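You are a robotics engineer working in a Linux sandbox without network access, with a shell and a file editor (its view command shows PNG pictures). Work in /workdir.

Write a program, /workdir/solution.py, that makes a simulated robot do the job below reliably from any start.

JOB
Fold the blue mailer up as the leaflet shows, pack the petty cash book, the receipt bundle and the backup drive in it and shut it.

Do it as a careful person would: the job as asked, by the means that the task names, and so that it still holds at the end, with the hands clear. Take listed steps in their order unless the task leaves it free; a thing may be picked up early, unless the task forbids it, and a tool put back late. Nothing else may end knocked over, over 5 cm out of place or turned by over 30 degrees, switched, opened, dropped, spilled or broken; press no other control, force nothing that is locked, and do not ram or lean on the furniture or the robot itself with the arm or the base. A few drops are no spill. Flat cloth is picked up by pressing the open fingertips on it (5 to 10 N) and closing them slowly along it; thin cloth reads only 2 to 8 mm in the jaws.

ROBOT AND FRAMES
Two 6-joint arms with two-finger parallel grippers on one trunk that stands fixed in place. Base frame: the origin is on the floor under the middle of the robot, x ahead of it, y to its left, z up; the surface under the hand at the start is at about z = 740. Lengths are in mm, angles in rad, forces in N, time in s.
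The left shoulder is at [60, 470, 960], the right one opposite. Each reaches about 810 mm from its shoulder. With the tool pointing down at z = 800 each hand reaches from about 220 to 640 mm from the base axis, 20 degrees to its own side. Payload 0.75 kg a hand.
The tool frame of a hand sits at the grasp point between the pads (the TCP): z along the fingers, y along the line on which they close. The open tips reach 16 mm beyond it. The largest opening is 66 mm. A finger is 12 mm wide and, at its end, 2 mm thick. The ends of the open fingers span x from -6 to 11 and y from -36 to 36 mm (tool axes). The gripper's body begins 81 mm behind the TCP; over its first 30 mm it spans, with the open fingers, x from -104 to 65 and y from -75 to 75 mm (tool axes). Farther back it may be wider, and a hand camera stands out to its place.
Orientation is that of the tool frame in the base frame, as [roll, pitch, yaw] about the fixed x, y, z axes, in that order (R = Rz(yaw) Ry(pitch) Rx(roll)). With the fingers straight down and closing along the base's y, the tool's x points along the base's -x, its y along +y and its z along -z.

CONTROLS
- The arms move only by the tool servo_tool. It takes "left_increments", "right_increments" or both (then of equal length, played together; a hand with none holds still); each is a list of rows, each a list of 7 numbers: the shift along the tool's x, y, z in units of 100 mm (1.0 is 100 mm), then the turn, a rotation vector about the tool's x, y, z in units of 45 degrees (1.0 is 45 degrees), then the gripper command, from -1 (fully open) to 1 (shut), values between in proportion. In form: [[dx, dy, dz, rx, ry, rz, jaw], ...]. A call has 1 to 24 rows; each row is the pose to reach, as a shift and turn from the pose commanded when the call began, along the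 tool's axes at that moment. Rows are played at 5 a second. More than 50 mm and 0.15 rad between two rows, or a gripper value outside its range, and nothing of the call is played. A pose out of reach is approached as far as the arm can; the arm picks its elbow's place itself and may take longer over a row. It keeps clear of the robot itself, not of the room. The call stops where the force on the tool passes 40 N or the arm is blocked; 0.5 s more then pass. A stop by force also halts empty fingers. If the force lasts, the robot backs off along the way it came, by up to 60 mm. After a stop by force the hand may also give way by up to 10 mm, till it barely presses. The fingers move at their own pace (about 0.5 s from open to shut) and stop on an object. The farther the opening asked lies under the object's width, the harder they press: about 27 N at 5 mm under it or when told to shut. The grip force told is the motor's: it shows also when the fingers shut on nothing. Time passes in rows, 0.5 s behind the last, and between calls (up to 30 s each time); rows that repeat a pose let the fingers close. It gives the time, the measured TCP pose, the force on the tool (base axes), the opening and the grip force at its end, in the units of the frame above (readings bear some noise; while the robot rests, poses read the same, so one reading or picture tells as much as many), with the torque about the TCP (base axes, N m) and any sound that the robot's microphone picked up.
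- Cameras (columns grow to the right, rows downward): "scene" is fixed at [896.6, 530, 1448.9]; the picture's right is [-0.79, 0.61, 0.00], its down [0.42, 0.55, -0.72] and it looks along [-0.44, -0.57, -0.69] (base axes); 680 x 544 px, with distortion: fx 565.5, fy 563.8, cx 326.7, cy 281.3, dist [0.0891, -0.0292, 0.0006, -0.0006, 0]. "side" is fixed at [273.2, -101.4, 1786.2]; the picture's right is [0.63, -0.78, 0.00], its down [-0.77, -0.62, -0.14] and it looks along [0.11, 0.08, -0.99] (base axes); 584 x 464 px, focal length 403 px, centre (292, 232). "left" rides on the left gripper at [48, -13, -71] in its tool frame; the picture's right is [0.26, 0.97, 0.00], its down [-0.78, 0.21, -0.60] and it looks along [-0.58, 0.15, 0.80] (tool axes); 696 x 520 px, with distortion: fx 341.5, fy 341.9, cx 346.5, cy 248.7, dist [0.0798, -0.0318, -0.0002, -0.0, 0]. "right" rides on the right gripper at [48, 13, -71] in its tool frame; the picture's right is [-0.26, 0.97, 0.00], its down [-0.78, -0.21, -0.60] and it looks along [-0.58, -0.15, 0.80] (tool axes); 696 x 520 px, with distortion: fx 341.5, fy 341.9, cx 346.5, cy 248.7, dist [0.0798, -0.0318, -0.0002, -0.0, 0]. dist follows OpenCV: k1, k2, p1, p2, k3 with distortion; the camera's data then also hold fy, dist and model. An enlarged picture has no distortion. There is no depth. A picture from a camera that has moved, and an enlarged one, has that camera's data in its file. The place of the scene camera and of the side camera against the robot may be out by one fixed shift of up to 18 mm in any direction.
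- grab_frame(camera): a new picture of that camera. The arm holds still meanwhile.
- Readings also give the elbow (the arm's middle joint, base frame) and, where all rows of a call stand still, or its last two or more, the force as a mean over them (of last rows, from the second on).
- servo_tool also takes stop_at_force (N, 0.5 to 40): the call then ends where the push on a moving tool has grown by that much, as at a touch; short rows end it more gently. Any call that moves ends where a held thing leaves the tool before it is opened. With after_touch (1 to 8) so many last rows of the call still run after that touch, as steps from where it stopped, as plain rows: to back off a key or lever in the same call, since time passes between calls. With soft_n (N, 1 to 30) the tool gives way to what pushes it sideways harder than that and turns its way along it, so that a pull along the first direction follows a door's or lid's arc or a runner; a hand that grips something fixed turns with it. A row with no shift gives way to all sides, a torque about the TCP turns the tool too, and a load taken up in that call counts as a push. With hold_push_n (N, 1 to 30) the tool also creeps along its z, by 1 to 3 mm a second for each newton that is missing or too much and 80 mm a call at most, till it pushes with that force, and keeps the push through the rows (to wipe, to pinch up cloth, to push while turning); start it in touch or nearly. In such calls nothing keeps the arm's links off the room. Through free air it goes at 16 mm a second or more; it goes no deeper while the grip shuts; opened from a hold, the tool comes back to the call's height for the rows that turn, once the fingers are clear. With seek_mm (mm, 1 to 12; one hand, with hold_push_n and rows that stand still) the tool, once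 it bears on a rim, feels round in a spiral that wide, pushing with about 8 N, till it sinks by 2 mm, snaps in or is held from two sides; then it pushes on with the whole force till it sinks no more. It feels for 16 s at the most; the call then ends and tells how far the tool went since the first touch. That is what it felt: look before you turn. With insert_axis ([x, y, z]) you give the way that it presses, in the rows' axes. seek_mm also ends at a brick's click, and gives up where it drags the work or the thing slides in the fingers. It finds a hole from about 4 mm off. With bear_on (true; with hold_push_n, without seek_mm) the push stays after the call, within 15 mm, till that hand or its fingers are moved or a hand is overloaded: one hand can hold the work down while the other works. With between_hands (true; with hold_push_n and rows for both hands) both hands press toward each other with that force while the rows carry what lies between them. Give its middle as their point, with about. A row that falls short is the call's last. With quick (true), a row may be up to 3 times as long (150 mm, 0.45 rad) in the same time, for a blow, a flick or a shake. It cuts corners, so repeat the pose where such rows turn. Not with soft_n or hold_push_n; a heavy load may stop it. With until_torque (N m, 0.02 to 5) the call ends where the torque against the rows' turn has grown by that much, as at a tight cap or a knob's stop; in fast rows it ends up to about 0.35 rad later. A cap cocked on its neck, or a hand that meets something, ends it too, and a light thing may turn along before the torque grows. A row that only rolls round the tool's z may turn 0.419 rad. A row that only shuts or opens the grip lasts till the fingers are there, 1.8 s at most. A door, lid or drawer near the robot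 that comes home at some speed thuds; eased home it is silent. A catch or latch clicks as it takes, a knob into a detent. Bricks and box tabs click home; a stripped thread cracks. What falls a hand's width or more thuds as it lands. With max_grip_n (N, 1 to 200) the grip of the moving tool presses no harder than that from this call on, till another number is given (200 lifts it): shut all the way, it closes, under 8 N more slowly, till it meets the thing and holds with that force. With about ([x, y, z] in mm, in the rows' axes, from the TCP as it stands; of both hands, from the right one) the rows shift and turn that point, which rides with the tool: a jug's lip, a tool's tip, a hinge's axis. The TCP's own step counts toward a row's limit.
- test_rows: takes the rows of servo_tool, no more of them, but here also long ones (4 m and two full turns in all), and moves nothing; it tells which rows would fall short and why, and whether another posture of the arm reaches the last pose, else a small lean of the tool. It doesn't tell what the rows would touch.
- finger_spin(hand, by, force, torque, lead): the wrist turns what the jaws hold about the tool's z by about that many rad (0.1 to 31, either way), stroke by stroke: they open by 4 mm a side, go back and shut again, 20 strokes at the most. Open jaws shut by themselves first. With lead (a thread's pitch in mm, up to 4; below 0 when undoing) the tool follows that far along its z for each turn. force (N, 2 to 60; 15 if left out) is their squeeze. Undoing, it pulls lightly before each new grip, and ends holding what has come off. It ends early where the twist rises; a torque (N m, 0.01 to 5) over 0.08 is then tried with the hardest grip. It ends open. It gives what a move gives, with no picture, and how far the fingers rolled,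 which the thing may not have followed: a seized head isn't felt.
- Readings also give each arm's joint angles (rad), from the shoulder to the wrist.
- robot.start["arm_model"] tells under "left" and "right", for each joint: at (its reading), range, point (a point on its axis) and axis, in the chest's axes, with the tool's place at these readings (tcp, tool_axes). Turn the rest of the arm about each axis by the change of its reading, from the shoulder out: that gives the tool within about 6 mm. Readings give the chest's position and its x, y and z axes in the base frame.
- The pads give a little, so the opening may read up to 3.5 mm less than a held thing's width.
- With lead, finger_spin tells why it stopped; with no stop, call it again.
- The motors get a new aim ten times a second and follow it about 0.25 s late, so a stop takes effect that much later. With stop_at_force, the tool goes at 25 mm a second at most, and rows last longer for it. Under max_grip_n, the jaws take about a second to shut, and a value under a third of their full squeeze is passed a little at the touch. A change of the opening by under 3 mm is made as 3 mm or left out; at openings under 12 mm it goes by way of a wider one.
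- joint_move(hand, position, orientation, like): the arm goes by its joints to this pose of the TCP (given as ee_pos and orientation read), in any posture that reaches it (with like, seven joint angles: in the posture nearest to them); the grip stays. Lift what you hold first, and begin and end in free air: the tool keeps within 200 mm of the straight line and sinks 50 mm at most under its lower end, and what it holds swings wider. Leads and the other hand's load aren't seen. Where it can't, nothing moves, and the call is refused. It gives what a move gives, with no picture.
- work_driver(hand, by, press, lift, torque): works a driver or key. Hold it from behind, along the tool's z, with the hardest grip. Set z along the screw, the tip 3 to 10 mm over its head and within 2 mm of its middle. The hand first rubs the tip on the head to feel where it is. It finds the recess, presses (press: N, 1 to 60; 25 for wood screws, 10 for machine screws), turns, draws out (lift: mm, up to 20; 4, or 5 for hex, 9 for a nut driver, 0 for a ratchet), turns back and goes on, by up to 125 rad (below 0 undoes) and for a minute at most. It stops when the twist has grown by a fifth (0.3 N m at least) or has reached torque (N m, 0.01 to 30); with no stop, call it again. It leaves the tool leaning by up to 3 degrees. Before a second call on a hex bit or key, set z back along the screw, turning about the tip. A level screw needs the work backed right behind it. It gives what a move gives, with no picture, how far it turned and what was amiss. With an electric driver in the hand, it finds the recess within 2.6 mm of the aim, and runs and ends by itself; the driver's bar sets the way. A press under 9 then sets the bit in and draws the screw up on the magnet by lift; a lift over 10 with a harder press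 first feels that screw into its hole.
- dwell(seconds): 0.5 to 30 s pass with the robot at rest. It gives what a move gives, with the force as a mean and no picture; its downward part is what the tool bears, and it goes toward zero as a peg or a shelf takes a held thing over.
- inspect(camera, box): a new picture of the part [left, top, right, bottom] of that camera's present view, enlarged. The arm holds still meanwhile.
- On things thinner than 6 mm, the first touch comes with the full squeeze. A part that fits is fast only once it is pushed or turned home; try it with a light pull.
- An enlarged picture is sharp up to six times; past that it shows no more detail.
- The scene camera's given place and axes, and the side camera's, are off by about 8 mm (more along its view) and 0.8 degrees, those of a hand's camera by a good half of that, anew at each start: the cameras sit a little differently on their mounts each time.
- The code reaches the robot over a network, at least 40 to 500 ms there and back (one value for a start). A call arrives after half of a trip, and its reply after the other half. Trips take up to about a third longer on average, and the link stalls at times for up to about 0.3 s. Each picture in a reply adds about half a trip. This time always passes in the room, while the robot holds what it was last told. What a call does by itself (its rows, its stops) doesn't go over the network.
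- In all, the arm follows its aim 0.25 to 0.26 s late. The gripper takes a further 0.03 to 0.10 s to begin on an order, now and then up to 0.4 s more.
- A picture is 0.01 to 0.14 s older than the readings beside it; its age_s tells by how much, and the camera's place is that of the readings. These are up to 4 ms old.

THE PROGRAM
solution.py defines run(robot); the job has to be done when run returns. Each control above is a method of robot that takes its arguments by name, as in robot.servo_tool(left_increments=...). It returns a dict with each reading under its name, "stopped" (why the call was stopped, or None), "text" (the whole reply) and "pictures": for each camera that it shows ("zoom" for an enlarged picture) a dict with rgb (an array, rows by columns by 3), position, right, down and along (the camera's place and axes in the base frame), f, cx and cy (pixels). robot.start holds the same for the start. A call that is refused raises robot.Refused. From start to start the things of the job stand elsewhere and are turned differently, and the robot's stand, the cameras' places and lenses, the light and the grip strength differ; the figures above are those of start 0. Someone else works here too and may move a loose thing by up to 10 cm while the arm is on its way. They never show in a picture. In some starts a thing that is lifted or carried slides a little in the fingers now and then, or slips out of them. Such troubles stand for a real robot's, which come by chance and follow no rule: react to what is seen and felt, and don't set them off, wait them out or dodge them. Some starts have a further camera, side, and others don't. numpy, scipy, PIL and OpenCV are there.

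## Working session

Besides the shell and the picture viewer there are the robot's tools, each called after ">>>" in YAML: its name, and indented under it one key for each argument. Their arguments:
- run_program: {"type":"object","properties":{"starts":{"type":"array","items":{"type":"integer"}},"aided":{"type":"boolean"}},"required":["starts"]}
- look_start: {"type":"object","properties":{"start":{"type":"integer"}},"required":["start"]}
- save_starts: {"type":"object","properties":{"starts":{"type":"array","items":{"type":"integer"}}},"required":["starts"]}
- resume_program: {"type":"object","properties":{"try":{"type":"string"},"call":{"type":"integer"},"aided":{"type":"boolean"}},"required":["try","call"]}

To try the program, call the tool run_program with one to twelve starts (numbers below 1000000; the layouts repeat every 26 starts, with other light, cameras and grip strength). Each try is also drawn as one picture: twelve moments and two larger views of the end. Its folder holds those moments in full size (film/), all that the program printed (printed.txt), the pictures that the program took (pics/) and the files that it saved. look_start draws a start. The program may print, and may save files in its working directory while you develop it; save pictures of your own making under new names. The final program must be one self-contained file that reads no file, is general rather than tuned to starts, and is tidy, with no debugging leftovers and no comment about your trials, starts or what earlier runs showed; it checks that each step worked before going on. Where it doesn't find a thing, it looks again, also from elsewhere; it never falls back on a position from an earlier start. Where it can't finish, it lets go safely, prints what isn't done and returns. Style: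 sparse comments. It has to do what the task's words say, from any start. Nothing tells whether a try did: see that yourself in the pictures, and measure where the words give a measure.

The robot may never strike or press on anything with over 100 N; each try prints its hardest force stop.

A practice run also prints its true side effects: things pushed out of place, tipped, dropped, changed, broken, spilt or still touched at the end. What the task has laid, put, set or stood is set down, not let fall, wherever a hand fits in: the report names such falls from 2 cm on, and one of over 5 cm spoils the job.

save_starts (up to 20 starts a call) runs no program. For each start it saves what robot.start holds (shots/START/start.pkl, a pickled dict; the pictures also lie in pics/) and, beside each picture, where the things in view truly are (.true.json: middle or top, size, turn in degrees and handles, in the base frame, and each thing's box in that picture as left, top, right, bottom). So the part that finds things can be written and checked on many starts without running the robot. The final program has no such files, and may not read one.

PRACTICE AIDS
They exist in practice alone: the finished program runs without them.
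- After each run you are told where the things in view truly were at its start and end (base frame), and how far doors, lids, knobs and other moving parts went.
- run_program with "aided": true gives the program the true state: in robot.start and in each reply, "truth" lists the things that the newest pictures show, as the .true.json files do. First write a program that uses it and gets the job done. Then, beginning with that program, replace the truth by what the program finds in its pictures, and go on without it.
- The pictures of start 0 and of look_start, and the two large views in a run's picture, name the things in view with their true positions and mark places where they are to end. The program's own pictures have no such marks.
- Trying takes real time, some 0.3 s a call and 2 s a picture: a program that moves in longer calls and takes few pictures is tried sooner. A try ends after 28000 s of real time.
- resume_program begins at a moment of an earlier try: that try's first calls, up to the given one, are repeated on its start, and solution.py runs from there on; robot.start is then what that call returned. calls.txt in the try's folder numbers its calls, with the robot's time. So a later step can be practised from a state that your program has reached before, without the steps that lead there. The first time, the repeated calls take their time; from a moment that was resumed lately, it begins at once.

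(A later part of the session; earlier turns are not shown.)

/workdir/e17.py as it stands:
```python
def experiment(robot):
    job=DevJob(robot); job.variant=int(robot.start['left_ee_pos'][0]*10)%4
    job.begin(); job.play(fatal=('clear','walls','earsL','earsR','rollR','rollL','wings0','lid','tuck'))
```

>>> run_program:
  starts: [0,2,3,4,8,13,15,17]
  aided: true

```text
start 0: the program ran to its end; ended at 448 s after 294 calls; force stops 1, the hardest at 40 N; side effects: records is still touched; records front is still touched; picture: runs/036_start0/film.png
truly, at the start (base frame, mm): blue mailer middle [327.0, 29.0, 741.0], turned -94.0 degrees; petty cash book middle [589.0, -198.0, 748.0], turned 42.0 degrees; blue mailer inside top [331.0, 28.0, 743.0], turned -94.0 degrees; receipt bundle middle [451.0, -220.0, 748.0], turned 59.0 degrees; backup drive middle [578.0, 288.0, 748.0], turned -13.0 degrees; blue mailer left back ear middle [437.0, 156.0, 741.0], turned to 0.0 degrees (shut 90.0, open 0.0); blue mailer left outer wall middle [338.0, 171.0, 741.0], turned to 0.0 degrees (shut 90.0, open 0.0); blue mailer left wall top middle [341.0, 209.0, 741.0], turned to 0.0 degrees (shut 90.0, open 0.0); blue mailer left inner wall middle [344.0, 246.0, 741.0], turned to 0.0 degrees (shut 90.0, open 0.0); blue mailer back wall middle [428.0, 21.0, 741.0], turned to -0.0 degrees (shut 90.0, open 0.0); blue mailer left lid wing middle [537.0, 136.0, 741.0], turned to 0.0 degrees (shut 90.0, open 0.0); blue mailer left front ear middle [238.0, 171.0, 741.0], turned to -0.0 degrees (shut 90.0, open 0.0); blue mailer lid middle [527.0, 14.0, 741.0], turned to 0.0 degrees (shut 90.0, open 0.0); blue mailer front wall middle [227.0, 36.0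, 741.0], turned to 0.0 degrees (shut 90.0, open 0.0); blue mailer right front ear middle [218.0, -98.0, 741.0], turned to -0.0 degrees (shut 90.0, open 0.0); blue mailer right outer wall middle [317.0, -114.0, 741.0], turned to 0.0 degrees (shut 90.0, open 0.0)
truly, at the end (base frame, mm): blue mailer middle [438.0, -8.0, 742.0], turned -99.0 degrees; petty cash book middle [431.0, -462.0, 748.0], turned 20.0 degrees; blue mailer inside top [442.0, -8.0, 744.0], turned -99.0 degrees; receipt bundle middle [289.0, -483.0, 748.0], turned 25.0 degrees; backup drive middle [424.0, 468.0, 748.0], turned 6.0 degrees; blue mailer front wall middle [360.0, 5.0, 776.0], turned to 69.0 degrees (shut 90.0, open 0.0); blue mailer left front ear middle [396.0, 132.0, 780.0], turned to 29.5 degrees (shut 90.0, open 0.0); blue mailer right outer wall middle [415.0, -149.0, 743.0], turned to 0.3 degrees (shut 90.0, open 0.0); blue mailer back wall middle [527.0, -22.0, 767.0], turned to 47.9 degrees (shut 90.0, open 0.0); blue mailer right front ear middle [339.0, -128.0, 775.0], turned to -0.0 degrees (shut 90.0, open 0.0); blue mailer right back ear middle [504.0, -155.0, 766.0], turned to 0.0 degrees (shut 90.0, open 0.0); blue mailer left outer wall middle [461.0, 134.0, 743.0], turned to 0.0 degrees (shut 90.0, open 0.0); blue mailer right wall top middle [408.0, -186.0, 743.0], turned to 0.2 degrees (shut 90.0, open 0.0); blue mailer left wall top middle [467.0, 171.0, 743.0], turned to 0.9 degrees (shut 90.0, open 0.0); blue mailer right inner wall middle [402.0, -223.0, 743.0], turned to -0.0 degrees (shut 90.0, open 0.0); blue mailer left back ear middle [547.0, 111.0, 766.0], turned to 0.0 degrees (shut 90.0, open 0.0)
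truly, parts that move: blue mailer left back ear turns from 90 (shut) to 0 (open) degrees: 0 at the start, 0 to 0 on the way, 0 at the end; blue mailer left outer wall turns from 90 (shut) to 0 (open) degrees: 0 at the start, 0 to 0 on the way, 0 at the end; blue mailer left wall top turns from 90 (shut) to 0 (open) degrees: 0 at the start, 0 to 0.9 on the way, 0.9 at the end; blue mailer left inner wall turns from 90 (shut) to 0 (open) degrees: 0 at the start, 0 to 0 on the way, -0 at the end; blue mailer back wall turns from 90 (shut) to 0 (open) degrees: -0 at the start, -0 to 106 on the way, 47.9 at the end; blue mailer left lid wing turns from 90 (shut) to 0 (open) degrees: 0 at the start, 0 to 42.5 on the way, 14.1 at the end; blue mailer left front ear turns from 90 (shut) to 0 (open) degrees: -0 at the start, -0 to 55.3 on the way, 29.5 at the end; blue mailer lid turns from 90 (shut) to 0 (open) degrees: 0 at the start, 0 to 1.3 on the way, 0 at the end
CAL 22 4.1
FAIL walls t=445 Blocked stopped in row 23 (left hand): the force on the tool passed its limit at 40 N (the readings are from after the stop); the commanded pose is now the measured one crease_front_wall:939 go:566 move:563 drive:548 send:505

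start 2: the program ran to its end; ended at 541 s after 435 calls; force stops 0; side effects: records is still touched; picture: runs/036_start2/film.png
truly, at the start (base frame, mm): blue mailer middle [264.0, 54.0, 741.0], turned -69.0 degrees; petty cash book middle [600.0, -235.0, 748.0], turned 26.0 degrees; blue mailer inside top [268.0, 55.0, 743.0], turned -69.0 degrees; receipt bundle middle [402.0, -329.0, 748.0], turned -112.0 degrees; backup drive middle [633.0, 212.0, 748.0], turned -52.0 degrees; blue mailer back wall middle [358.0, 91.0, 741.0], turned to -0.0 degrees (shut 90.0, open 0.0); blue mailer left back ear middle [308.0, 216.0, 741.0], turned to 0.0 degrees (shut 90.0, open 0.0); blue mailer lid middle [451.0, 126.0, 741.0], turned to 0.0 degrees (shut 90.0, open 0.0); blue mailer left outer wall middle [212.0, 187.0, 741.0], turned to 0.0 degrees (shut 90.0, open 0.0); blue mailer left lid wing middle [407.0, 242.0, 741.0], turned to 0.0 degrees (shut 90.0, open 0.0); blue mailer right back ear middle [406.0, -36.0, 741.0], turned to 0.0 degrees (shut 90.0, open 0.0); blue mailer left wall top middle [198.0, 223.0, 741.0], turned to 0.0 degrees (shut 90.0, open 0.0); blue mailer right lid wing middle [496.0, 12.0, 741.0], turned to 0.0 degrees (shut 90.0, open 0.0); blue mailer front wall middle [170.0, 17.0, 741.0], turned to 0.0 degrees (shut 90.0, open 0.0); blue mailer right outer wall middle [316.0, -79.0, 741.0], turned to 0.0 degrees (shut 90.0, open 0.0); blue mailer right inner wall middle [343.0, -149.0, 741.0], turned to 0.0 degrees (shut 90.0, open 0.0)
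truly, at the end (base frame, mm): blue mailer middle [396.0, 6.0, 741.0], turned -88.0 degrees; petty cash book middle [430.0, -455.0, 748.0], turned 13.0 degrees; blue mailer inside top [400.0, 6.0, 743.0], turned -88.0 degrees; receipt bundle middle [288.0, -482.0, 748.0], turned -135.0 degrees; backup drive middle [422.0, 468.0, 748.0], turned -29.0 degrees; blue mailer left front ear middle [352.0, 112.0, 777.0], turned to 84.7 degrees (shut 90.0, open 0.0); blue mailer left back ear middle [434.0, 114.0, 779.0], turned to 85.9 degrees (shut 90.0, open 0.0); blue mailer front wall middle [326.0, 3.0, 776.0], turned to 85.0 degrees (shut 90.0, open 0.0); blue mailer left outer wall middle [390.0, 149.0, 742.0], turned to 0.1 degrees (shut 90.0, open 0.0); blue mailer right inner wall middle [402.0, -146.0, 821.0], turned to 50.3 degrees (shut 90.0, open 0.0); blue mailer back wall middle [468.0, 9.0, 776.0], turned to 80.6 degrees (shut 90.0, open 0.0); blue mailer left wall top middle [389.0, 187.0, 742.0], turned to 0.7 degrees (shut 90.0, open 0.0); blue mailer right wall top middle [402.0, -158.0, 787.0], turned to 25.3 degrees (shut 90.0, open 0.0); blue mailer right front ear middle [361.0, -103.0, 777.0], turned to 86.0 degrees (shut 90.0, open 0.0); blue mailer right outer wall middle [401.0, -130.0, 763.0], turned to 38.0 degrees (shut 90.0, open 0.0); blue mailer left inner wall middle [387.0, 224.0, 742.0], turned to -0.1 degrees (shut 90.0, open 0.0)
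truly, parts that move: blue mailer back wall turns from 90 (shut) to 0 (open) degrees: -0 at the start, -0 to 143 on the way, 80.6 at the end; blue mailer left back ear turns from 90 (shut) to 0 (open) degrees: 0 at the start, -20.9 to 146.6 on the way, 85.9 at the end; blue mailer lid turns from 90 (shut) to 0 (open) degrees: 0 at the start, -1.6 to 2.6 on the way, 0.6 at the end; blue mailer left outer wall turns from 90 (shut) to 0 (open) degrees: 0 at the start, -0.4 to 0.1 on the way, 0.1 at the end; blue mailer left lid wing turns from 90 (shut) to 0 (open) degrees: 0 at the start, 0 to 43.4 on the way, 18.3 at the end; blue mailer right back ear turns from 90 (shut) to 0 (open) degrees: 0 at the start, -24.4 to 145.1 on the way, 84.8 at the end; blue mailer left wall top turns from 90 (shut) to 0 (open) degrees: 0 at the start, 0 to 1.2 on the way, 0.7 at the end; blue mailer right lid wing turns from 90 (shut) to 0 (open) degrees: 0 at the start, 0 to 0.1 on the way, 0 at the end
CAL 21 3.5
FAIL rollR t=541 Failed a side wall did not catch in its slots <lambda>:1196 roll_side:1048

start 3: the program ran to its end; ended at 408 s after 349 calls; force stops 1, the hardest at 40 N; side effects: records is still touched; records front is still touched; picture: runs/036_start3/film.png
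truly, at the start (base frame, mm): blue mailer middle [312.0, -55.0, 741.0], turned -57.0 degrees; petty cash book middle [624.0, -259.0, 748.0], turned 1.0 degrees; blue mailer inside top [315.0, -53.0, 743.0], turned -57.0 degrees; receipt bundle middle [436.0, -342.0, 748.0], turned -82.0 degrees; backup drive middle [634.0, 209.0, 748.0], turned 163.0 degrees; blue mailer right wall top middle [409.0, -208.0, 741.0], turned to 0.0 degrees (shut 90.0, open 0.0); blue mailer right inner wall middle [429.0, -239.0, 741.0], turned to 0.0 degrees (shut 90.0, open 0.0); blue mailer right outer wall middle [389.0, -176.0, 741.0], turned to 0.0 degrees (shut 90.0, open 0.0); blue mailer right front ear middle [300.0, -223.0, 741.0], turned to -0.0 degrees (shut 90.0, open 0.0); blue mailer back wall middle [397.0, -1.0, 741.0], turned to -0.0 degrees (shut 90.0, open 0.0); blue mailer left back ear middle [323.0, 112.0, 741.0], turned to 0.0 degrees (shut 90.0, open 0.0); blue mailer right back ear middle [468.0, -116.0, 741.0], turned to 0.0 degrees (shut 90.0, open 0.0); blue mailer left outer wall middle [235.0, 65.0, 741.0], turned to 0.0 degrees (shut 90.0, open 0.0); blue mailer lid middle [481.0, 52.0, 741.0], turned to 0.0 degrees (shut 90.0, open 0.0); blue mailer left lid wing middle [415.0, 157.0, 741.0], turned to 0.0 degrees (shut 90.0, open 0.0); blue mailer left wall top middle [214.0, 97.0, 741.0], turned to 0.0 degrees (shut 90.0, open 0.0)
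truly, at the end (base frame, mm): blue mailer middle [459.0, -17.0, 742.0], turned -110.0 degrees; petty cash book middle [428.0, -448.0, 748.0], turned -1.0 degrees; blue mailer inside top [463.0, -18.0, 743.0], turned -110.0 degrees; receipt bundle middle [296.0, -468.0, 748.0], turned -93.0 degrees; backup drive middle [418.0, 470.0, 748.0], turned -173.0 degrees; blue mailer front wall middle [387.0, 9.0, 775.0], turned to 73.2 degrees (shut 90.0, open 0.0); blue mailer left front ear middle [442.0, 131.0, 777.0], turned to 18.5 degrees (shut 90.0, open 0.0); blue mailer right outer wall middle [410.0, -151.0, 742.0], turned to 0.0 degrees (shut 90.0, open 0.0); blue mailer right front ear middle [341.0, -117.0, 774.0], turned to -1.0 degrees (shut 90.0, open 0.0); blue mailer back wall middle [545.0, -48.0, 766.0], turned to 45.0 degrees (shut 90.0, open 0.0); blue mailer left outer wall middle [508.0, 118.0, 742.0], turned to 0.0 degrees (shut 90.0, open 0.0); blue mailer right back ear middle [497.0, -174.0, 765.0], turned to 0.0 degrees (shut 90.0, open 0.0); blue mailer right wall top middle [397.0, -187.0, 742.0], turned to 1.1 degrees (shut 90.0, open 0.0); blue mailer left wall top middle [521.0, 153.0, 742.0], turned to 1.1 degrees (shut 90.0, open 0.0); blue mailer right inner wall middle [384.0, -222.0, 743.0], turned to -0.0 degrees (shut 90.0, open 0.0); blue mailer left back ear middle [590.0, 79.0, 765.0], turned to 0.0 degrees (shut 90.0, open 0.0)
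truly, parts that move: blue mailer right wall top turns from 90 (shut) to 0 (open) degrees: 0 at the start, 0 to 1.1 on the way, 1.1 at the end; blue mailer right inner wall turns from 90 (shut) to 0 (open) degrees: 0 at the start, 0 to 0 on the way, -0 at the end; blue mailer right outer wall turns from 90 (shut) to 0 (open) degrees: 0 at the start, 0 to 1.3 on the way, 0 at the end; blue mailer right front ear turns from 90 (shut) to 0 (open) degrees: -0 at the start, -1 to -0 on the way, -1 at the end; blue mailer back wall turns from 90 (shut) to 0 (open) degrees: -0 at the start, -0 to 101.2 on the way, 45 at the end; blue mailer left back ear turns from 90 (shut) to 0 (open) degrees: 0 at the start, 0 to 0 on the way, 0 at the end; blue mailer right back ear turns from 90 (shut) to 0 (open) degrees: 0 at the start, 0 to 0 on the way, 0 at the end; blue mailer left outer wall turns from 90 (shut) to 0 (open) degrees: 0 at the start, -3.8 to 0 on the way, 0 at the end
CAL 22 2.5
FAIL walls t=407 Blocked stopped in row 18 (left hand): the force on the tool passed its limit at 40 N (the readings are from after the stop); the commanded pose is now the measured one crease_front_wall:939 go:566 move:563 drive:548 send:505

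start 4: the program ran to its end; ended at 692 s after 480 calls; force stops 0; side effects: records is still touched; picture: runs/036_start4/film.png
truly, at the start (base frame, mm): blue mailer middle [277.0, 47.0, 741.0], turned -112.0 degrees; petty cash book middle [635.0, -228.0, 748.0], turned -174.0 degrees; blue mailer inside top [280.0, 46.0, 743.0], turned -112.0 degrees; receipt bundle middle [464.0, -291.0, 748.0], turned -89.0 degrees; backup drive middle [544.0, 246.0, 748.0], turned -127.0 degrees; blue mailer left outer wall middle [330.0, 180.0, 741.0], turned to 0.0 degrees (shut 90.0, open 0.0); blue mailer left wall top middle [344.0, 215.0, 741.0], turned to 0.0 degrees (shut 90.0, open 0.0); blue mailer left back ear middle [420.0, 135.0, 741.0], turned to 0.0 degrees (shut 90.0, open 0.0); blue mailer left inner wall middle [358.0, 249.0, 741.0], turned to 0.0 degrees (shut 90.0, open 0.0); blue mailer left front ear middle [235.0, 210.0, 741.0], turned to -0.0 degrees (shut 90.0, open 0.0); blue mailer right back ear middle [318.0, -115.0, 741.0], turned to 0.0 degrees (shut 90.0, open 0.0); blue mailer right outer wall middle [223.0, -85.0, 741.0], turned to 0.0 degrees (shut 90.0, open 0.0); blue mailer right wall top middle [209.0, -121.0, 741.0], turned to 0.0 degrees (shut 90.0, open 0.0); blue mailer right inner wall middle [195.0, -155.0, 741.0], turned to 0.0 degrees (shut 90.0, open 0.0); blue mailer back wall middle [370.0, 9.0, 741.0], turned to -0.0 degrees (shut 90.0, open 0.0); blue mailer front wall middle [183.0, 85.0, 741.0], turned to 0.0 degrees (shut 90.0, open 0.0)
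truly, at the end (base frame, mm): blue mailer middle [404.0, 12.0, 741.0], turned -87.0 degrees; petty cash book middle [439.0, -459.0, 748.0], turned 169.0 degrees; blue mailer inside top [408.0, 12.0, 743.0], turned -87.0 degrees; receipt bundle middle [298.0, -482.0, 748.0], turned -115.0 degrees; backup drive middle [425.0, 467.0, 748.0], turned -103.0 degrees; blue mailer left front ear middle [357.0, 117.0, 778.0], turned to 85.3 degrees (shut 90.0, open 0.0); blue mailer left back ear middle [440.0, 121.0, 778.0], turned to 86.1 degrees (shut 90.0, open 0.0); blue mailer front wall middle [333.0, 8.0, 775.0], turned to 82.2 degrees (shut 90.0, open 0.0); blue mailer left outer wall middle [396.0, 154.0, 742.0], turned to 0.0 degrees (shut 90.0, open 0.0); blue mailer back wall middle [475.0, 15.0, 776.0], turned to 82.2 degrees (shut 90.0, open 0.0); blue mailer right inner wall middle [411.0, -122.0, 817.0], turned to 66.4 degrees (shut 90.0, open 0.0); blue mailer right wall top middle [412.0, -148.0, 792.0], turned to 30.6 degrees (shut 90.0, open 0.0); blue mailer left wall top middle [394.0, 192.0, 742.0], turned to 0.7 degrees (shut 90.0, open 0.0); blue mailer right front ear middle [368.0, -97.0, 778.0], turned to 87.1 degrees (shut 90.0, open 0.0); blue mailer right outer wall middle [411.0, -122.0, 765.0], turned to 43.3 degrees (shut 90.0, open 0.0); blue mailer right lid wing middle [494.0, -107.0, 875.0], turned to 0.1 degrees (shut 90.0, open 0.0)
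truly, parts that move: blue mailer left outer wall turns from 90 (shut) to 0 (open) degrees: 0 at the start, -0.5 to 0.1 on the way, 0 at the end; blue mailer left wall top turns from 90 (shut) to 0 (open) degrees: 0 at the start, 0 to 1.2 on the way, 0.7 at the end; blue mailer left back ear turns from 90 (shut) to 0 (open) degrees: 0 at the start, -22.9 to 145.8 on the way, 86.1 at the end; blue mailer left inner wall turns from 90 (shut) to 0 (open) degrees: 0 at the start, -0.1 to 0 on the way, -0.1 at the end; blue mailer left front ear turns from 90 (shut) to 0 (open) degrees: -0 at the start, -39.4 to 144.4 on the way, 85.3 at the end; blue mailer right back ear turns from 90 (shut) to 0 (open) degrees: 0 at the start, -26.5 to 147.3 on the way, 87.1 at the end; blue mailer right outer wall turns from 90 (shut) to 0 (open) degrees: 0 at the start, 0 to 91.6 on the way, 43.3 at the end; blue mailer right wall top turns from 90 (shut) to 0 (open) degrees: 0 at the start, 0 to 53.2 on the way, 30.6 at the end
CAL 21 4.5
FAIL rollR t=689 Failed a side wall did not catch in its slots <lambda>:1196 roll_side:1048

start 8: the program ran to its end; ended at 176 s after 118 calls; force stops 0; side effects: none; picture: runs/036_start8/film.png
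truly, at the start (base frame, mm): blue mailer middle [299.0, -71.0, 741.0], turned -59.0 degrees; petty cash book middle [626.0, -284.0, 748.0], turned 74.0 degrees; blue mailer inside top [302.0, -69.0, 743.0], turned -59.0 degrees; receipt bundle middle [483.0, -341.0, 748.0], turned -127.0 degrees; backup drive middle [607.0, 218.0, 748.0], turned 24.0 degrees; blue mailer left back ear middle [316.0, 96.0, 741.0], turned to 0.0 degrees (shut 90.0, open 0.0); blue mailer right outer wall middle [372.0, -194.0, 741.0], turned to 0.0 degrees (shut 90.0, open 0.0); blue mailer left lid wing middle [410.0, 138.0, 741.0], turned to 0.0 degrees (shut 90.0, open 0.0); blue mailer right wall top middle [391.0, -226.0, 741.0], turned to 0.0 degrees (shut 90.0, open 0.0); blue mailer back wall middle [386.0, -19.0, 741.0], turned to -0.0 degrees (shut 90.0, open 0.0); blue mailer right inner wall middle [410.0, -258.0, 741.0], turned to 0.0 degrees (shut 90.0, open 0.0); blue mailer right front ear middle [282.0, -238.0, 741.0], turned to -0.0 degrees (shut 90.0, open 0.0); blue mailer left outer wall middle [226.0, 52.0, 741.0], turned to 0.0 degrees (shut 90.0, open 0.0); blue mailer lid middle [471.0, 31.0, 741.0], turned to 0.0 degrees (shut 90.0, open 0.0); blue mailer left wall top middle [207.0, 85.0, 741.0], turned to 0.0 degrees (shut 90.0, open 0.0); blue mailer right back ear middle [453.0, -136.0, 741.0], turned to 0.0 degrees (shut 90.0, open 0.0)
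truly, at the end (base frame, mm): blue mailer middle [333.0, -2.0, 742.0], turned -84.0 degrees; petty cash book middle [436.0, -459.0, 748.0], turned 58.0 degrees; blue mailer inside top [337.0, -2.0, 743.0], turned -84.0 degrees; receipt bundle middle [293.0, -481.0, 748.0], turned -146.0 degrees; backup drive middle [427.0, 471.0, 748.0], turned 48.0 degrees; blue mailer left inner wall middle [309.0, 215.0, 742.0], turned to -0.0 degrees (shut 90.0, open 0.0); blue mailer right inner wall middle [356.0, -219.0, 742.0], turned to -0.0 degrees (shut 90.0, open 0.0); blue mailer left wall top middle [313.0, 178.0, 742.0], turned to -0.0 degrees (shut 90.0, open 0.0); blue mailer right wall top middle [352.0, -182.0, 742.0], turned to 0.0 degrees (shut 90.0, open 0.0); blue mailer left outer wall middle [318.0, 140.0, 742.0], turned to 0.0 degrees (shut 90.0, open 0.0); blue mailer left front ear middle [219.0, 121.0, 742.0], turned to 0.0 degrees (shut 90.0, open 0.0); blue mailer right outer wall middle [348.0, -144.0, 742.0], turned to 0.0 degrees (shut 90.0, open 0.0); blue mailer right front ear middle [248.0, -147.0, 742.0], turned to 0.0 degrees (shut 90.0, open 0.0); blue mailer left back ear middle [418.0, 143.0, 741.0], turned to -0.0 degrees (shut 90.0, open 0.0); blue mailer right back ear middle [446.0, -126.0, 741.0], turned to 0.0 degrees (shut 90.0, open 0.0); blue mailer front wall middle [233.0, -13.0, 742.0], turned to -0.0 degrees (shut 90.0, open 0.0)
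truly, parts that move: blue mailer left back ear turns from 90 (shut) to 0 (open) degrees: 0 at the start, 0 to 0 on the way, -0 at the end; blue mailer right outer wall turns from 90 (shut) to 0 (open) degrees: 0 at the start, 0 to 0 on the way, 0 at the end; blue mailer left lid wing turns from 90 (shut) to 0 (open) degrees: 0 at the start, 0 to 0 on the way, 0 at the end; blue mailer right wall top turns from 90 (shut) to 0 (open) degrees: 0 at the start, 0 to 0 on the way, 0 at the end; blue mailer back wall turns from 90 (shut) to 0 (open) degrees: -0 at the start, -0 to -0 on the way, -0 at the end; blue mailer right inner wall turns from 90 (shut) to 0 (open) degrees: 0 at the start, 0 to 0 on the way, -0 at the end; blue mailer right front ear turns from 90 (shut) to 0 (open) degrees: -0 at the start, -0 to -0 on the way, 0 at the end; blue mailer left outer wall turns from 90 (shut) to 0 (open) degrees: 0 at the start, 0 to 0 on the way, 0 at the end
CAL 21 3.8
FAIL walls t=173 Failed the blank could not be slid into place raise_walls:963 shift_blank:826

start 13: the program ran to its end; ended at 509 s after 359 calls; force stops 1, the hardest at 40 N; side effects: none; picture: runs/036_start13/film.png
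truly, at the start (base frame, mm): blue mailer middle [284.0, -116.0, 741.0], turned -62.0 degrees; petty cash book middle [547.0, -309.0, 748.0], turned 100.0 degrees; blue mailer inside top [288.0, -114.0, 743.0], turned -62.0 degrees; receipt bundle middle [431.0, -443.0, 748.0], turned -170.0 degrees; backup drive middle [618.0, 174.0, 748.0], turned 160.0 degrees; blue mailer left back ear middle [308.0, 50.0, 741.0], turned to 0.0 degrees (shut 90.0, open 0.0); blue mailer left outer wall middle [216.0, 10.0, 741.0], turned to 0.0 degrees (shut 90.0, open 0.0); blue mailer back wall middle [373.0, -68.0, 741.0], turned to -0.0 degrees (shut 90.0, open 0.0); blue mailer left wall top middle [198.0, 43.0, 741.0], turned to 0.0 degrees (shut 90.0, open 0.0); blue mailer left inner wall middle [180.0, 76.0, 741.0], turned to 0.0 degrees (shut 90.0, open 0.0); blue mailer left lid wing middle [403.0, 88.0, 741.0], turned to 0.0 degrees (shut 90.0, open 0.0); blue mailer left front ear middle [132.0, -45.0, 741.0], turned to -0.0 degrees (shut 90.0, open 0.0); blue mailer lid middle [460.0, -21.0, 741.0], turned to 0.0 degrees (shut 90.0, open 0.0); blue mailer front wall middle [196.0, -164.0, 741.0], turned to 0.0 degrees (shut 90.0, open 0.0); blue mailer right back ear middle [436.0, -187.0, 741.0], turned to 0.0 degrees (shut 90.0, open 0.0); blue mailer right outer wall middle [352.0, -242.0, 741.0], turned to 0.0 degrees (shut 90.0, open 0.0)
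truly, at the end (base frame, mm): blue mailer middle [444.0, -8.0, 742.0], turned -102.0 degrees; petty cash book middle [452.0, -448.0, 748.0], turned 100.0 degrees; blue mailer inside top [448.0, -9.0, 743.0], turned -102.0 degrees; receipt bundle middle [292.0, -480.0, 748.0], turned 163.0 degrees; backup drive middle [420.0, 469.0, 748.0], turned -178.0 degrees; blue mailer front wall middle [360.0, 10.0, 770.0], turned to 55.5 degrees (shut 90.0, open 0.0); blue mailer right outer wall middle [413.0, -148.0, 742.0], turned to 0.3 degrees (shut 90.0, open 0.0); blue mailer back wall middle [532.0, -27.0, 767.0], turned to 47.2 degrees (shut 90.0, open 0.0); blue mailer right front ear middle [332.0, -122.0, 769.0], turned to -0.1 degrees (shut 90.0, open 0.0); blue mailer right back ear middle [502.0, -159.0, 766.0], turned to 0.0 degrees (shut 90.0, open 0.0); blue mailer right wall top middle [405.0, -185.0, 742.0], turned to 0.1 degrees (shut 90.0, open 0.0); blue mailer left front ear middle [400.0, 136.0, 777.0], turned to 28.8 degrees (shut 90.0, open 0.0); blue mailer right inner wall middle [397.0, -221.0, 742.0], turned to -0.0 degrees (shut 90.0, open 0.0); blue mailer left wall top middle [482.0, 169.0, 742.0], turned to 1.0 degrees (shut 90.0, open 0.0); blue mailer left inner wall middle [490.0, 205.0, 742.0], turned to 0.0 degrees (shut 90.0, open 0.0); blue mailer lid middle [598.0, -42.0, 840.0], turned to -0.2 degrees (shut 90.0, open 0.0)
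truly, parts that move: blue mailer left back ear turns from 90 (shut) to 0 (open) degrees: 0 at the start, 0 to 0 on the way, 0 at the end; blue mailer left outer wall turns from 90 (shut) to 0 (open) degrees: 0 at the start, -5.8 to 0.1 on the way, 0.1 at the end; blue mailer back wall turns from 90 (shut) to 0 (open) degrees: -0 at the start, -0 to 104.1 on the way, 47.2 at the end; blue mailer left wall top turns from 90 (shut) to 0 (open) degrees: 0 at the start, 0 to 4.5 on the way, 1 at the end; blue mailer left inner wall turns from 90 (shut) to 0 (open) degrees: 0 at the start, 0 to 0 on the way, 0 at the end; blue mailer left lid wing turns from 90 (shut) to 0 (open) degrees: 0 at the start, 0 to 43 on the way, 16.3 at the end; blue mailer left front ear turns from 90 (shut) to 0 (open) degrees: -0 at the start, -0 to 55.7 on the way, 28.8 at the end; blue mailer lid turns from 90 (shut) to 0 (open) degrees: 0 at the start, -0.2 to 3 on the way, -0.2 at the end
CAL 22 3.8
FAIL walls t=506 Failed the front wall would not stay folded raise_walls:972 repeat:985

start 15: the program ran to its end; ended at 336 s after 249 calls; force stops 1, the hardest at 40 N; side effects: records is still touched; records front is still touched; picture: runs/036_start15/film.png
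truly, at the start (base frame, mm): blue mailer middle [335.0, 11.0, 741.0], turned -92.0 degrees; petty cash book middle [694.0, -173.0, 748.0], turned 175.0 degrees; blue mailer inside top [339.0, 10.0, 743.0], turned -92.0 degrees; receipt bundle middle [517.0, -294.0, 748.0], turned -155.0 degrees; backup drive middle [722.0, 280.0, 748.0], turned -37.0 degrees; blue mailer left outer wall middle [341.0, 153.0, 741.0], turned to 0.0 degrees (shut 90.0, open 0.0); blue mailer left wall top middle [342.0, 191.0, 741.0], turned to 0.0 degrees (shut 90.0, open 0.0); blue mailer right inner wall middle [327.0, -207.0, 741.0], turned to 0.0 degrees (shut 90.0, open 0.0); blue mailer right wall top middle [329.0, -170.0, 741.0], turned to 0.0 degrees (shut 90.0, open 0.0); blue mailer left front ear middle [241.0, 149.0, 741.0], turned to -0.0 degrees (shut 90.0, open 0.0); blue mailer left inner wall middle [344.0, 229.0, 741.0], turned to 0.0 degrees (shut 90.0, open 0.0); blue mailer right outer wall middle [330.0, -132.0, 741.0], turned to 0.0 degrees (shut 90.0, open 0.0); blue mailer right back ear middle [430.0, -128.0, 741.0], turned to 0.0 degrees (shut 90.0, open 0.0); blue mailer left back ear middle [440.0, 142.0, 741.0], turned to 0.0 degrees (shut 90.0, open 0.0); blue mailer front wall middle [235.0, 14.0, 741.0], turned to 0.0 degrees (shut 90.0, open 0.0); blue mailer back wall middle [437.0, 7.0, 741.0], turned to -0.0 degrees (shut 90.0, open 0.0)
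truly, at the end (base frame, mm): blue mailer middle [442.0, -8.0, 742.0], turned -103.0 degrees; petty cash book middle [435.0, -457.0, 748.0], turned 162.0 degrees; blue mailer inside top [446.0, -9.0, 744.0], turned -103.0 degrees; receipt bundle middle [294.0, -477.0, 748.0], turned -176.0 degrees; backup drive middle [425.0, 471.0, 748.0], turned -20.0 degrees; blue mailer front wall middle [369.0, 10.0, 776.0], turned to 74.9 degrees (shut 90.0, open 0.0); blue mailer back wall middle [529.0, -28.0, 767.0], turned to 48.6 degrees (shut 90.0, open 0.0); blue mailer right outer wall middle [409.0, -147.0, 742.0], turned to 0.2 degrees (shut 90.0, open 0.0); blue mailer left front ear middle [413.0, 134.0, 779.0], turned to 29.4 degrees (shut 90.0, open 0.0); blue mailer right front ear middle [338.0, -122.0, 775.0], turned to -0.1 degrees (shut 90.0, open 0.0); blue mailer right back ear middle [497.0, -159.0, 766.0], turned to 0.0 degrees (shut 90.0, open 0.0); blue mailer left outer wall middle [474.0, 132.0, 742.0], turned to 0.0 degrees (shut 90.0, open 0.0); blue mailer right wall top middle [400.0, -184.0, 743.0], turned to 0.1 degrees (shut 90.0, open 0.0); blue mailer left wall top middle [483.0, 168.0, 742.0], turned to 1.1 degrees (shut 90.0, open 0.0); blue mailer right inner wall middle [392.0, -220.0, 743.0], turned to -0.0 degrees (shut 90.0, open 0.0); blue mailer left back ear middle [559.0, 103.0, 766.0], turned to 0.0 degrees (shut 90.0, open 0.0)
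truly, parts that move: blue mailer left outer wall turns from 90 (shut) to 0 (open) degrees: 0 at the start, -6.9 to 0 on the way, 0 at the end; blue mailer left wall top turns from 90 (shut) to 0 (open) degrees: 0 at the start, 0 to 5.4 on the way, 1.1 at the end; blue mailer right inner wall turns from 90 (shut) to 0 (open) degrees: 0 at the start, 0 to 0 on the way, -0 at the end; blue mailer right wall top turns from 90 (shut) to 0 (open) degrees: 0 at the start, 0 to 0.1 on the way, 0.1 at the end; blue mailer left front ear turns from 90 (shut) to 0 (open) degrees: -0 at the start, -0 to 56 on the way, 29.4 at the end; blue mailer left inner wall turns from 90 (shut) to 0 (open) degrees: 0 at the start, 0 to 0 on the way, -0 at the end; blue mailer right outer wall turns from 90 (shut) to 0 (open) degrees: 0 at the start, 0 to 1.7 on the way, 0.2 at the end; blue mailer right back ear turns from 90 (shut) to 0 (open) degrees: 0 at the start, 0 to 0 on the way, 0 at the end
CAL 22 2.5
FAIL walls t=335 Blocked stopped in row 1 (left hand): the force on the tool passed its limit at 40 N (the readings are from after the stop); the commanded pose is now the measured one raise_walls:972 repeat:981 crease_front_wall:940 settle:599 send:505

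start 17: the program ran to its end; ended at 645 s after 482 calls; force stops 0; side effects: records is still touched; picture: runs/036_start17/film.png
truly, at the start (base frame, mm): blue mailer middle [295.0, 22.0, 741.0], turned -63.0 degrees; petty cash book middle [562.0, -191.0, 748.0], turned 52.0 degrees; blue mailer inside top [299.0, 24.0, 743.0], turned -63.0 degrees; receipt bundle middle [398.0, -339.0, 748.0], turned -172.0 degrees; backup drive middle [611.0, 273.0, 748.0], turned 147.0 degrees; blue mailer left lid wing middle [417.0, 224.0, 741.0], turned to 0.0 degrees (shut 90.0, open 0.0); blue mailer left back ear middle [322.0, 188.0, 741.0], turned to 0.0 degrees (shut 90.0, open 0.0); blue mailer back wall middle [385.0, 69.0, 741.0], turned to -0.0 degrees (shut 90.0, open 0.0); blue mailer lid middle [473.0, 114.0, 741.0], turned to 0.0 degrees (shut 90.0, open 0.0); blue mailer left outer wall middle [229.0, 149.0, 741.0], turned to 0.0 degrees (shut 90.0, open 0.0); blue mailer tuck flap middle [558.0, 159.0, 741.0], turned to -0.0 degrees (shut 90.0, open 0.0); blue mailer right inner wall middle [396.0, -172.0, 741.0], turned to 0.0 degrees (shut 90.0, open 0.0); blue mailer right wall top middle [379.0, -139.0, 741.0], turned to 0.0 degrees (shut 90.0, open 0.0); blue mailer left wall top middle [212.0, 182.0, 741.0], turned to 0.0 degrees (shut 90.0, open 0.0); blue mailer right outer wall middle [361.0, -105.0, 741.0], turned to 0.0 degrees (shut 90.0, open 0.0); blue mailer right front ear middle [269.0, -144.0, 741.0], turned to -0.0 degrees (shut 90.0, open 0.0)
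truly, at the end (base frame, mm): blue mailer middle [402.0, -1.0, 741.0], turned -89.0 degrees; petty cash book middle [429.0, -463.0, 748.0], turned 31.0 degrees; blue mailer inside top [406.0, -1.0, 743.0], turned -89.0 degrees; receipt bundle middle [289.0, -483.0, 748.0], turned 173.0 degrees; backup drive middle [424.0, 467.0, 748.0], turned 167.0 degrees; blue mailer left front ear middle [359.0, 106.0, 779.0], turned to 85.0 degrees (shut 90.0, open 0.0); blue mailer left back ear middle [443.0, 106.0, 779.0], turned to 86.8 degrees (shut 90.0, open 0.0); blue mailer front wall middle [330.0, -2.0, 775.0], turned to 81.4 degrees (shut 90.0, open 0.0); blue mailer left outer wall middle [401.0, 142.0, 742.0], turned to 0.0 degrees (shut 90.0, open 0.0); blue mailer back wall middle [474.0, 0.0, 776.0], turned to 81.0 degrees (shut 90.0, open 0.0); blue mailer left wall top middle [400.0, 180.0, 742.0], turned to 0.9 degrees (shut 90.0, open 0.0); blue mailer right inner wall middle [403.0, -127.0, 820.0], turned to 63.6 degrees (shut 90.0, open 0.0); blue mailer right wall top middle [403.0, -154.0, 798.0], turned to 32.4 degrees (shut 90.0, open 0.0); blue mailer right front ear middle [361.0, -108.0, 779.0], turned to 86.7 degrees (shut 90.0, open 0.0); blue mailer left inner wall middle [400.0, 217.0, 742.0], turned to -0.0 degrees (shut 90.0, open 0.0); blue mailer right outer wall middle [403.0, -132.0, 768.0], turned to 49.6 degrees (shut 90.0, open 0.0)
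truly, parts that move: blue mailer left lid wing turns from 90 (shut) to 0 (open) degrees: 0 at the start, 0 to 43.9 on the way, 18.4 at the end; blue mailer left back ear turns from 90 (shut) to 0 (open) degrees: 0 at the start, -21.2 to 147.9 on the way, 86.8 at the end; blue mailer back wall turns from 90 (shut) to 0 (open) degrees: -0 at the start, -0 to 143 on the way, 81 at the end; blue mailer lid turns from 90 (shut) to 0 (open) degrees: 0 at the start, -2.5 to 3.3 on the way, 0.6 at the end; blue mailer left outer wall turns from 90 (shut) to 0 (open) degrees: 0 at the start, -0.3 to 0.1 on the way, 0 at the end; blue mailer tuck flap turns from 90 (shut) to 0 (open) degrees: -0 at the start, -0 to -0 on the way, 0 at the end; blue mailer right inner wall turns from 90 (shut) to 0 (open) degrees: 0 at the start, 0 to 114.3 on the way, 63.6 at the end; blue mailer right wall top turns from 90 (shut) to 0 (open) degrees: 0 at the start, 0 to 55.5 on the way, 32.4 at the end
CAL 21 4.6
FAIL rollR t=643 Failed a side wall did not catch in its slots <lambda>:1196 roll_side:1048
```

```bash
cd /workdir && ls runs | tail -9 && cat runs/036_start2/trace.txt | cut -c1-200
```

```text
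035_start15
036_start0
036_start13
036_start15
036_start17
036_start2
036_start3
036_start4
036_start8
54 cal [264 54 21.2] 
gauge [ 3.1  0.4 -0.3] variant 3
MARK cal call 44
== clear
54 items [264 54 21.2] 
    r[402.0, -329.0, 748.0] -22 t0 p[600.0, -235.0, 748.0] 116 t0 b[633.0, 212.0, 748.0] 38 t0
74 items [263 54 21.3] 
    r[288.0, -482.0, 748.0] -45 t0 p[600.0, -235.0, 748.0] 116 t0 b[422.0, 468.0, 748.0] 61 t0
74 items [263 54 21.3] 
    r[288.0, -482.0, 748.0] -45 t0 p[600.0, -235.0, 748.0] 116 t0 b[422.0, 468.0, 748.0] 61 t0
93 items [263 54 21.3] 
    r[288.0, -482.0, 748.0] -45 t0 p[430.0, -455.0, 748.0] 103 t0 b[422.0, 468.0, 748.0] 61 t0
MARK clear call 78
== walls
93 shift [263 54 21.3] 
110 shift [326 12 3.8] 
121 pry [328 14 4.2] 
138   pried [330 16 3.2] wingL=25 |l m[ 2 10 -5] F[-3  6 -3] w32
142   held [330 16 3.0] wingL=28 |l m[ 3  8 -2] F[ 1  4 -2] w32
146 pry [330 16 3.0] wingL=10
158 wing [331 17 2.8] 
184   caught [331 17 2.7] wingL=43 |l m[-1 -2  0] F[ 9 -3  0] w2
197   top [329 18 3.9] back=104 wingL=6 |l m[3 0 2] F[2 2 7] w2
212 shift [329 17 3.8] wingL=15
225 shift [395 1 0.4] 
MARK pose2 call 183
236 pry [397 3 0.4] back=48
254   pried [396 3 0.6] earFL=48 |l m[0 4 1] F[-3  7  0] w39
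259   held [396 2 0.6]  |l m[0 2 3] F[-3  5  2] w39
262 pry [396 2 0.6] earFL=25
274   caught [396 2 0.6] earFL=43 |l m[-1  0  0] F[-5  8  8] w2
282   top [396 2 0.6] front=63 earFL=56 |l m[ 0 -1  0] F[-7  3  5] w2
MARK frontstart call 236
289 ear [396 2 0.6] front=34 earFL=30
297   flat [396 2 0.5] front=20 earFL=-1 |l m[ 1 -2  1] F[ 2 -2  4] w0
301 front [396 2 0.6] front=26 earFL=8
319   front held [397 2 0.3] front=155 earFL=-59 earFR=-59 |l m[-2 -3 -1] F[-12   6   7] w66
327 the front wall [397 2 0.3] front=91 earFL=-30 earFR=-31
343 back [400 5 0.6] 
MARK front call 280
365   back held [397 5 1.6] earBL=-21 wingL=18 earBR=-24 |l m[11  1  9] F[11  1 18] w0
373 the back wall [396 5 2.0] earBR=-10
MARK walls call 297
== earsL
392   earFL held [396 5 2.0] front=85 back=85 earBL=-9 earFL=144 |l m[-1 -2  1] F[0 2 0] w0
398 an ear [396 5 2.0] earFL=85
415   earBL held [396 5 2.1] back=77 earBL=147 |l m[ 1 -1  0] F[-3  2  3] w0
421 an ear [396 5 2.1] 
MARK earsL call 328
== earsR
436 held floor [396 5 2.0] earBL=86
454   earFR held [396 5 2.1] earFR=147 |r m[1 3 3] F[ 1  0 -2] w0
461 an ear [396 5 2.1] earFR=86
477   earBR held [396 5 2.1] earBR=144 |r m[-1  1  1] F[ 3  2 -5] w0
483 an ear [396 5 2.1] 
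MARK earsR call 370
== rollR
486 pry [396 5 2.1] earBR=85
505   pried [396 5 2.1] topR=38 innerR=17 |r m[ 1 -6  1] F[-2 -4 -2] w41
510   held [396 5 2.1] topR=44 |r m[ 2 -3  3] F[ 3 -1 -1] w31
514 pry [396 5 2.1] topR=20 innerR=6
MARK priedR call 401
528   roll [396 5 2.1] outerR=68 topR=44 innerR=15 |r m[ 1 -1  1] F[-5 -5  4] w52
532   roll [396 6 2.1] earBR=96 earFR=95 outerR=91 topR=51 innerR=65 |r m[2 1 4] F[-3 -7  4] w54
534   roll [396 6 2.1] back=80 earBR=89 earFR=90 topR=42 innerR=108 |r m[ 3  7 19] F[ 1  2 10] w26
536   pinched [396 6 2.1] innerR=113 |r m[ 3  5 18] F[-3 -1 12] w22
541 rolled [396 6 2.2] earFR=86 outerR=38 topR=25 innerR=50
FAIL rollR t=541 Failed a side wall did not catch in its slots <lambda>:1196 roll_side:1048
541   failed [396 6 2.2]  |l m[-1  0  4] F[ 1  0 26] w0 |r m[-2  0  0] F[ 6  4 -2] w33
```

```bash
cd /workdir && for s in 4 17; do echo "#### $s"; grep -v '^    r\[\|items\|MARK' runs/036_start$s/trace.txt | cut -c1-170; done; echo; echo '### 8'; cat runs/036_start8/trace.txt | cut -c1-170
```

```text
#### 4
62 cal [277 47 -21.9] 
gauge [-3.9  1.3 -0.3] variant 1
== clear
== walls
106 shift [277 47 -21.9] 
127 shift [330 17 0.6] 
140 pry [332 18 0.8] 
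157   pried [332 18 0.8]  |l m[-1  1 -1] F[-1  1 -4] w0
164   held [332 18 0.8]  |l m[0 0 3] F[ 1  0 -2] w0
168 pry [332 18 0.8] 
186   pried [332 18 0.8]  |l m[1 0 1] F[-2  2 -2] w0
193   held [332 18 0.8]  |l m[ 1 -1  4] F[ 3 -2 -2] w0
198 pry [332 18 0.8] 
218   pried [333 19 0.5] wingL=26 |l m[ 4 10 -4] F[-2  6 -4] w34
224   held [333 19 0.4] wingL=30 |l m[ 4  9 -1] F[ 1  4 -2] w34
229 pry [333 19 0.4] wingL=12
243 wing [333 20 0.4] 
272   caught [333 20 0.4] wingL=44 |l m[-1  0 -1] F[ 5 -1  0] w2
286   top [331 21 1.6] back=106 wingL=6 |l m[3 0 1] F[ 4 -1  5] w2
304 shift [332 20 1.2] wingL=15
319 shift [402 4 0.6] 
332 pry [403 7 0.6] back=50
354   pried [403 6 0.7] earFL=50 |l m[0 4 2] F[-2  6  0] w37
360   held [403 6 0.7] earFL=53 |l m[1 1 4] F[-2  4  2] w37
364 pry [403 6 0.7] earFL=27
378   caught [403 6 0.8] earFL=44 |l m[-1  0  1] F[-4  5  5] w2
388   top [403 6 0.7] front=63 earFL=56 |l m[1 0 2] F[-6  4  5] w2
396 ear [403 6 0.8] front=34 earFL=31
406   flat [403 6 0.8] front=22 earFL=-2 |l m[ 1 -1  1] F[ 2 -1  4] w0
412 front [403 6 0.8] front=27 earFL=8
431   front held [403 6 0.6] front=150 earFL=-39 earFR=-39 |l m[-1 -3  3] F[-9  4  9] w66
441 the front wall [403 6 0.6] front=88 earFL=-12 earFR=-19
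459 back [407 10 0.9] 
483   back held [404 10 1.8] back=147 earBL=-23 wingL=18 earBR=-26 |l m[7 0 9] F[11  0 16] w0
493 the back wall [403 10 2.2] earBR=-12
== earsL
512   earFL held [403 10 2.2] front=83 back=86 earBL=-10 earFL=144 |l m[ 0  0 -1] F[1 0 2] w0
520 an ear [403 10 2.2] earFL=85
539   earBL held [403 10 2.1] back=78 earBL=146 |l m[ 1 -2  0] F[-4  1  2] w0
546 an ear [403 10 2.2] 
== earsR
564 held floor [403 10 2.2] earBL=86
584   earFR held [403 10 2.2] front=80 earFR=147 |r m[-1  1  2] F[ 4  3 -4] w0
592 an ear [403 10 2.3] earFR=87
610   earBR held [403 10 2.2] earBR=147 |r m[1 3 3] F[ 1  0 -4] w0
618 an ear [403 10 2.3] 
== rollR
622 pry [403 10 2.3] earBR=87
644   pried [403 11 2.8] topR=38 innerR=16 |r m[ 2 -5 -1] F[-1 -4 -2] w48
650   held [403 11 2.8] topR=47 |r m[ 3 -2  2] F[4 0 0] w44
655 pry [403 11 2.8] topR=21 innerR=5
671   roll [403 11 2.9] outerR=68 topR=49 innerR=14 |r m[3 0 2] F[-3 -4  4] w52
676   roll [403 11 2.7] earBR=97 earFR=97 outerR=91 topR=53 innerR=64 |r m[3 0 4] F[-3 -5  4] w53
680   roll [404 11 2.9] back=80 earBR=90 earFR=90 topR=45 innerR=112 |r m[ 5  6 20] F[-2  0 14] w24
683   pinched [404 12 2.9] topR=50 innerR=120 |r m[ 5  2 19] F[-4 -2 14] w17
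689 rolled [404 12 3.1] outerR=43 topR=31 innerR=66
FAIL rollR t=689 Failed a side wall did not catch in its slots <lambda>:1196 roll_side:1048
689   failed [404 12 3.1]  |l m[-2  2  2] F[ 0  1 23] w0 |r m[2 1 0] F[ 5  4 -2] w34
#### 17
58 cal [295 22 27.5] 
gauge [-0.   5.   0.7] variant 1
== clear
== walls
98 shift [295 22 27.5] 
117 shift [329 5 3.7] 
128 pry [331 6 4.2] 
148   pried [332 8 3.2]  |l m[ 2 -2  3] F[ 3 -2 -3] w0
153   held [332 8 3.2]  |l m[ 2 -2  4] F[ 3 -2 -2] w0
157 pry [332 8 3.2] 
175   pried [332 8 3.2]  |l m[1 0 2] F[ 0  0 -2] w0
180   held [332 8 3.2]  |l m[ 2 -1  4] F[ 3  0 -2] w0
185 pry [332 8 3.2] 
203   pried [334 9 2.4] wingL=26 |l m[ 3 10 -4] F[-2  6 -4] w33
209   held [334 10 2.2] wingL=29 |l m[ 4  9 -1] F[ 1  4 -2] w33
213 pry [334 10 2.2] wingL=11
227 wing [333 10 2.0] 
254   caught [333 9 1.9] wingL=44 |l m[-1 -1  2] F[-3  1  0] w2
268   top [331 10 3.0] back=102 wingL=6 |l m[3 0 4] F[-1  2 10] w2
284 shift [331 9 2.7] wingL=15
299 shift [399 -3 -0.6] 
311 pry [400 -1 -0.7] back=47
330   pried [400 -1 -0.7] earFL=46 |l m[0 4 0] F[-4  8  2] w46
335   held [400 -1 -0.7]  |l m[0 2 2] F[-4  6  3] w46
339 pry [400 -1 -0.7] earFL=24
352   caught [400 -1 -0.7] earFL=44 |l m[ 1 -1 -1] F[-3  4  4] w2
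362   top [400 -2 -0.8] front=64 earFL=56 |l m[-1 -1 -3] F[-6  0  2] w2
369 ear [400 -2 -0.8] front=35 earFL=31
379   flat [400 -2 -0.8] front=22 earFL=-2 |l m[1 0 0] F[ 1 -1  4] w0
384 front [400 -2 -0.8] front=27 earFL=8
402   front held [401 -2 -1.0] front=153 earFL=-51 earFR=-51 |l m[-3 -3  0] F[-6  0  9] w66
411 the front wall [401 -2 -1.0] front=90 earFL=-24 earFR=-26
429 back [404 1 -0.9] 
452   back held [401 1 0.2] earBL=-21 wingL=18 earBR=-25 |l m[11  1  8] F[11  1 16] w0
461 the back wall [400 1 0.3] earBR=-11
== earsL
480   earFL held [400 1 0.3] front=84 back=85 earBL=-9 earFL=144 |l m[ 0 -3  3] F[ 1 -1 -3] w0
488 an ear [400 1 0.3] earFL=85
504   earBL held [400 1 0.3] back=77 earBL=148 |l m[ 1 -1  0] F[-3  3  2] w0
511 an ear [400 1 0.3] 
== earsR
527 held floor [402 -1 0.4] earBL=87
546   earFR held [402 -1 0.4] front=81 earFR=147 |r m[-2  0  2] F[ 2  1 -3] w0
554 an ear [402 -1 0.4] earFR=87
571   earBR held [402 -1 0.5] earBR=144 |r m[2 1 0] F[-3 -3  3] w0
578 an ear [402 -1 0.4] 
== rollR
581 pry [402 -1 0.4] earBR=84
602   pried [402 -1 0.6] topR=39 innerR=16 |r m[ 2 -3  2] F[-2 -4 -2] w40
607   held [402 -1 0.5] outerR=8 topR=48 |r m[3 1 5] F[0 0 0] w5
611 pry [402 -1 0.5] outerR=0 topR=23 innerR=6
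626   roll [402 -1 0.5] outerR=59 topR=56 innerR=16 |r m[ 1 -2  1] F[-4 -5  3] w52
631   roll [402 -1 0.5] earBR=97 earFR=99 outerR=92 topR=45 innerR=71 |r m[1 1 4] F[-4 -5  5] w54
634   roll [402 -1 0.5] earBR=89 earFR=90 topR=39 innerR=110 |r m[ 2  8 20] F[-4  1 14] w26
636   pinched [402 -1 0.6] back=80 topR=43 innerR=114 |r m[ 2  6 20] F[-6 -3 15] w21
643 rolled [402 -1 0.5] earFR=87 outerR=50 topR=32 innerR=64
FAIL rollR t=643 Failed a side wall did not catch in its slots <lambda>:1196 roll_side:1048
643   failed [402 -1 0.5]  |l m[-1  0  3] F[ 1  2 26] w0 |r m[ 1 -1  1] F[ 5  4 -1] w33

### 8
67 cal [299 -70 30.6] 
gauge [-1.8 -0.6 -0.5] variant 3
MARK cal call 44
== clear
67 items [299 -70 30.6] 
    r[483.0, -341.0, 748.0] -37 t0 p[626.0, -284.0, 748.0] 164 t0 b[607.0, 218.0, 748.0] 114 t0
93 items [299 -70 30.6] 
    r[293.0, -481.0, 748.0] -56 t0 p[626.0, -284.0, 748.0] 164 t0 b[427.0, 471.0, 748.0] 138 t0
93 items [299 -70 30.6] 
    r[293.0, -481.0, 748.0] -56 t0 p[626.0, -284.0, 748.0] 164 t0 b[427.0, 471.0, 748.0] 138 t0
118 items [299 -70 30.6] 
    r[293.0, -481.0, 748.0] -56 t0 p[436.0, -459.0, 748.0] 148 t0 b[427.0, 471.0, 748.0] 138 t0
MARK clear call 78
== walls
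118 shift [299 -70 30.6] 
141 shift [329 -8 8.5] 
158 shift [332 -3 6.8] 
FAIL walls t=173 Failed the blank could not be slid into place raise_walls:963 shift_blank:826
173   failed [333 -2 6.2]  |l m[1 0 0] F[ 5 -4 -1] w0 |r m[ 3 -1  2] F[4 3 0] w0
```

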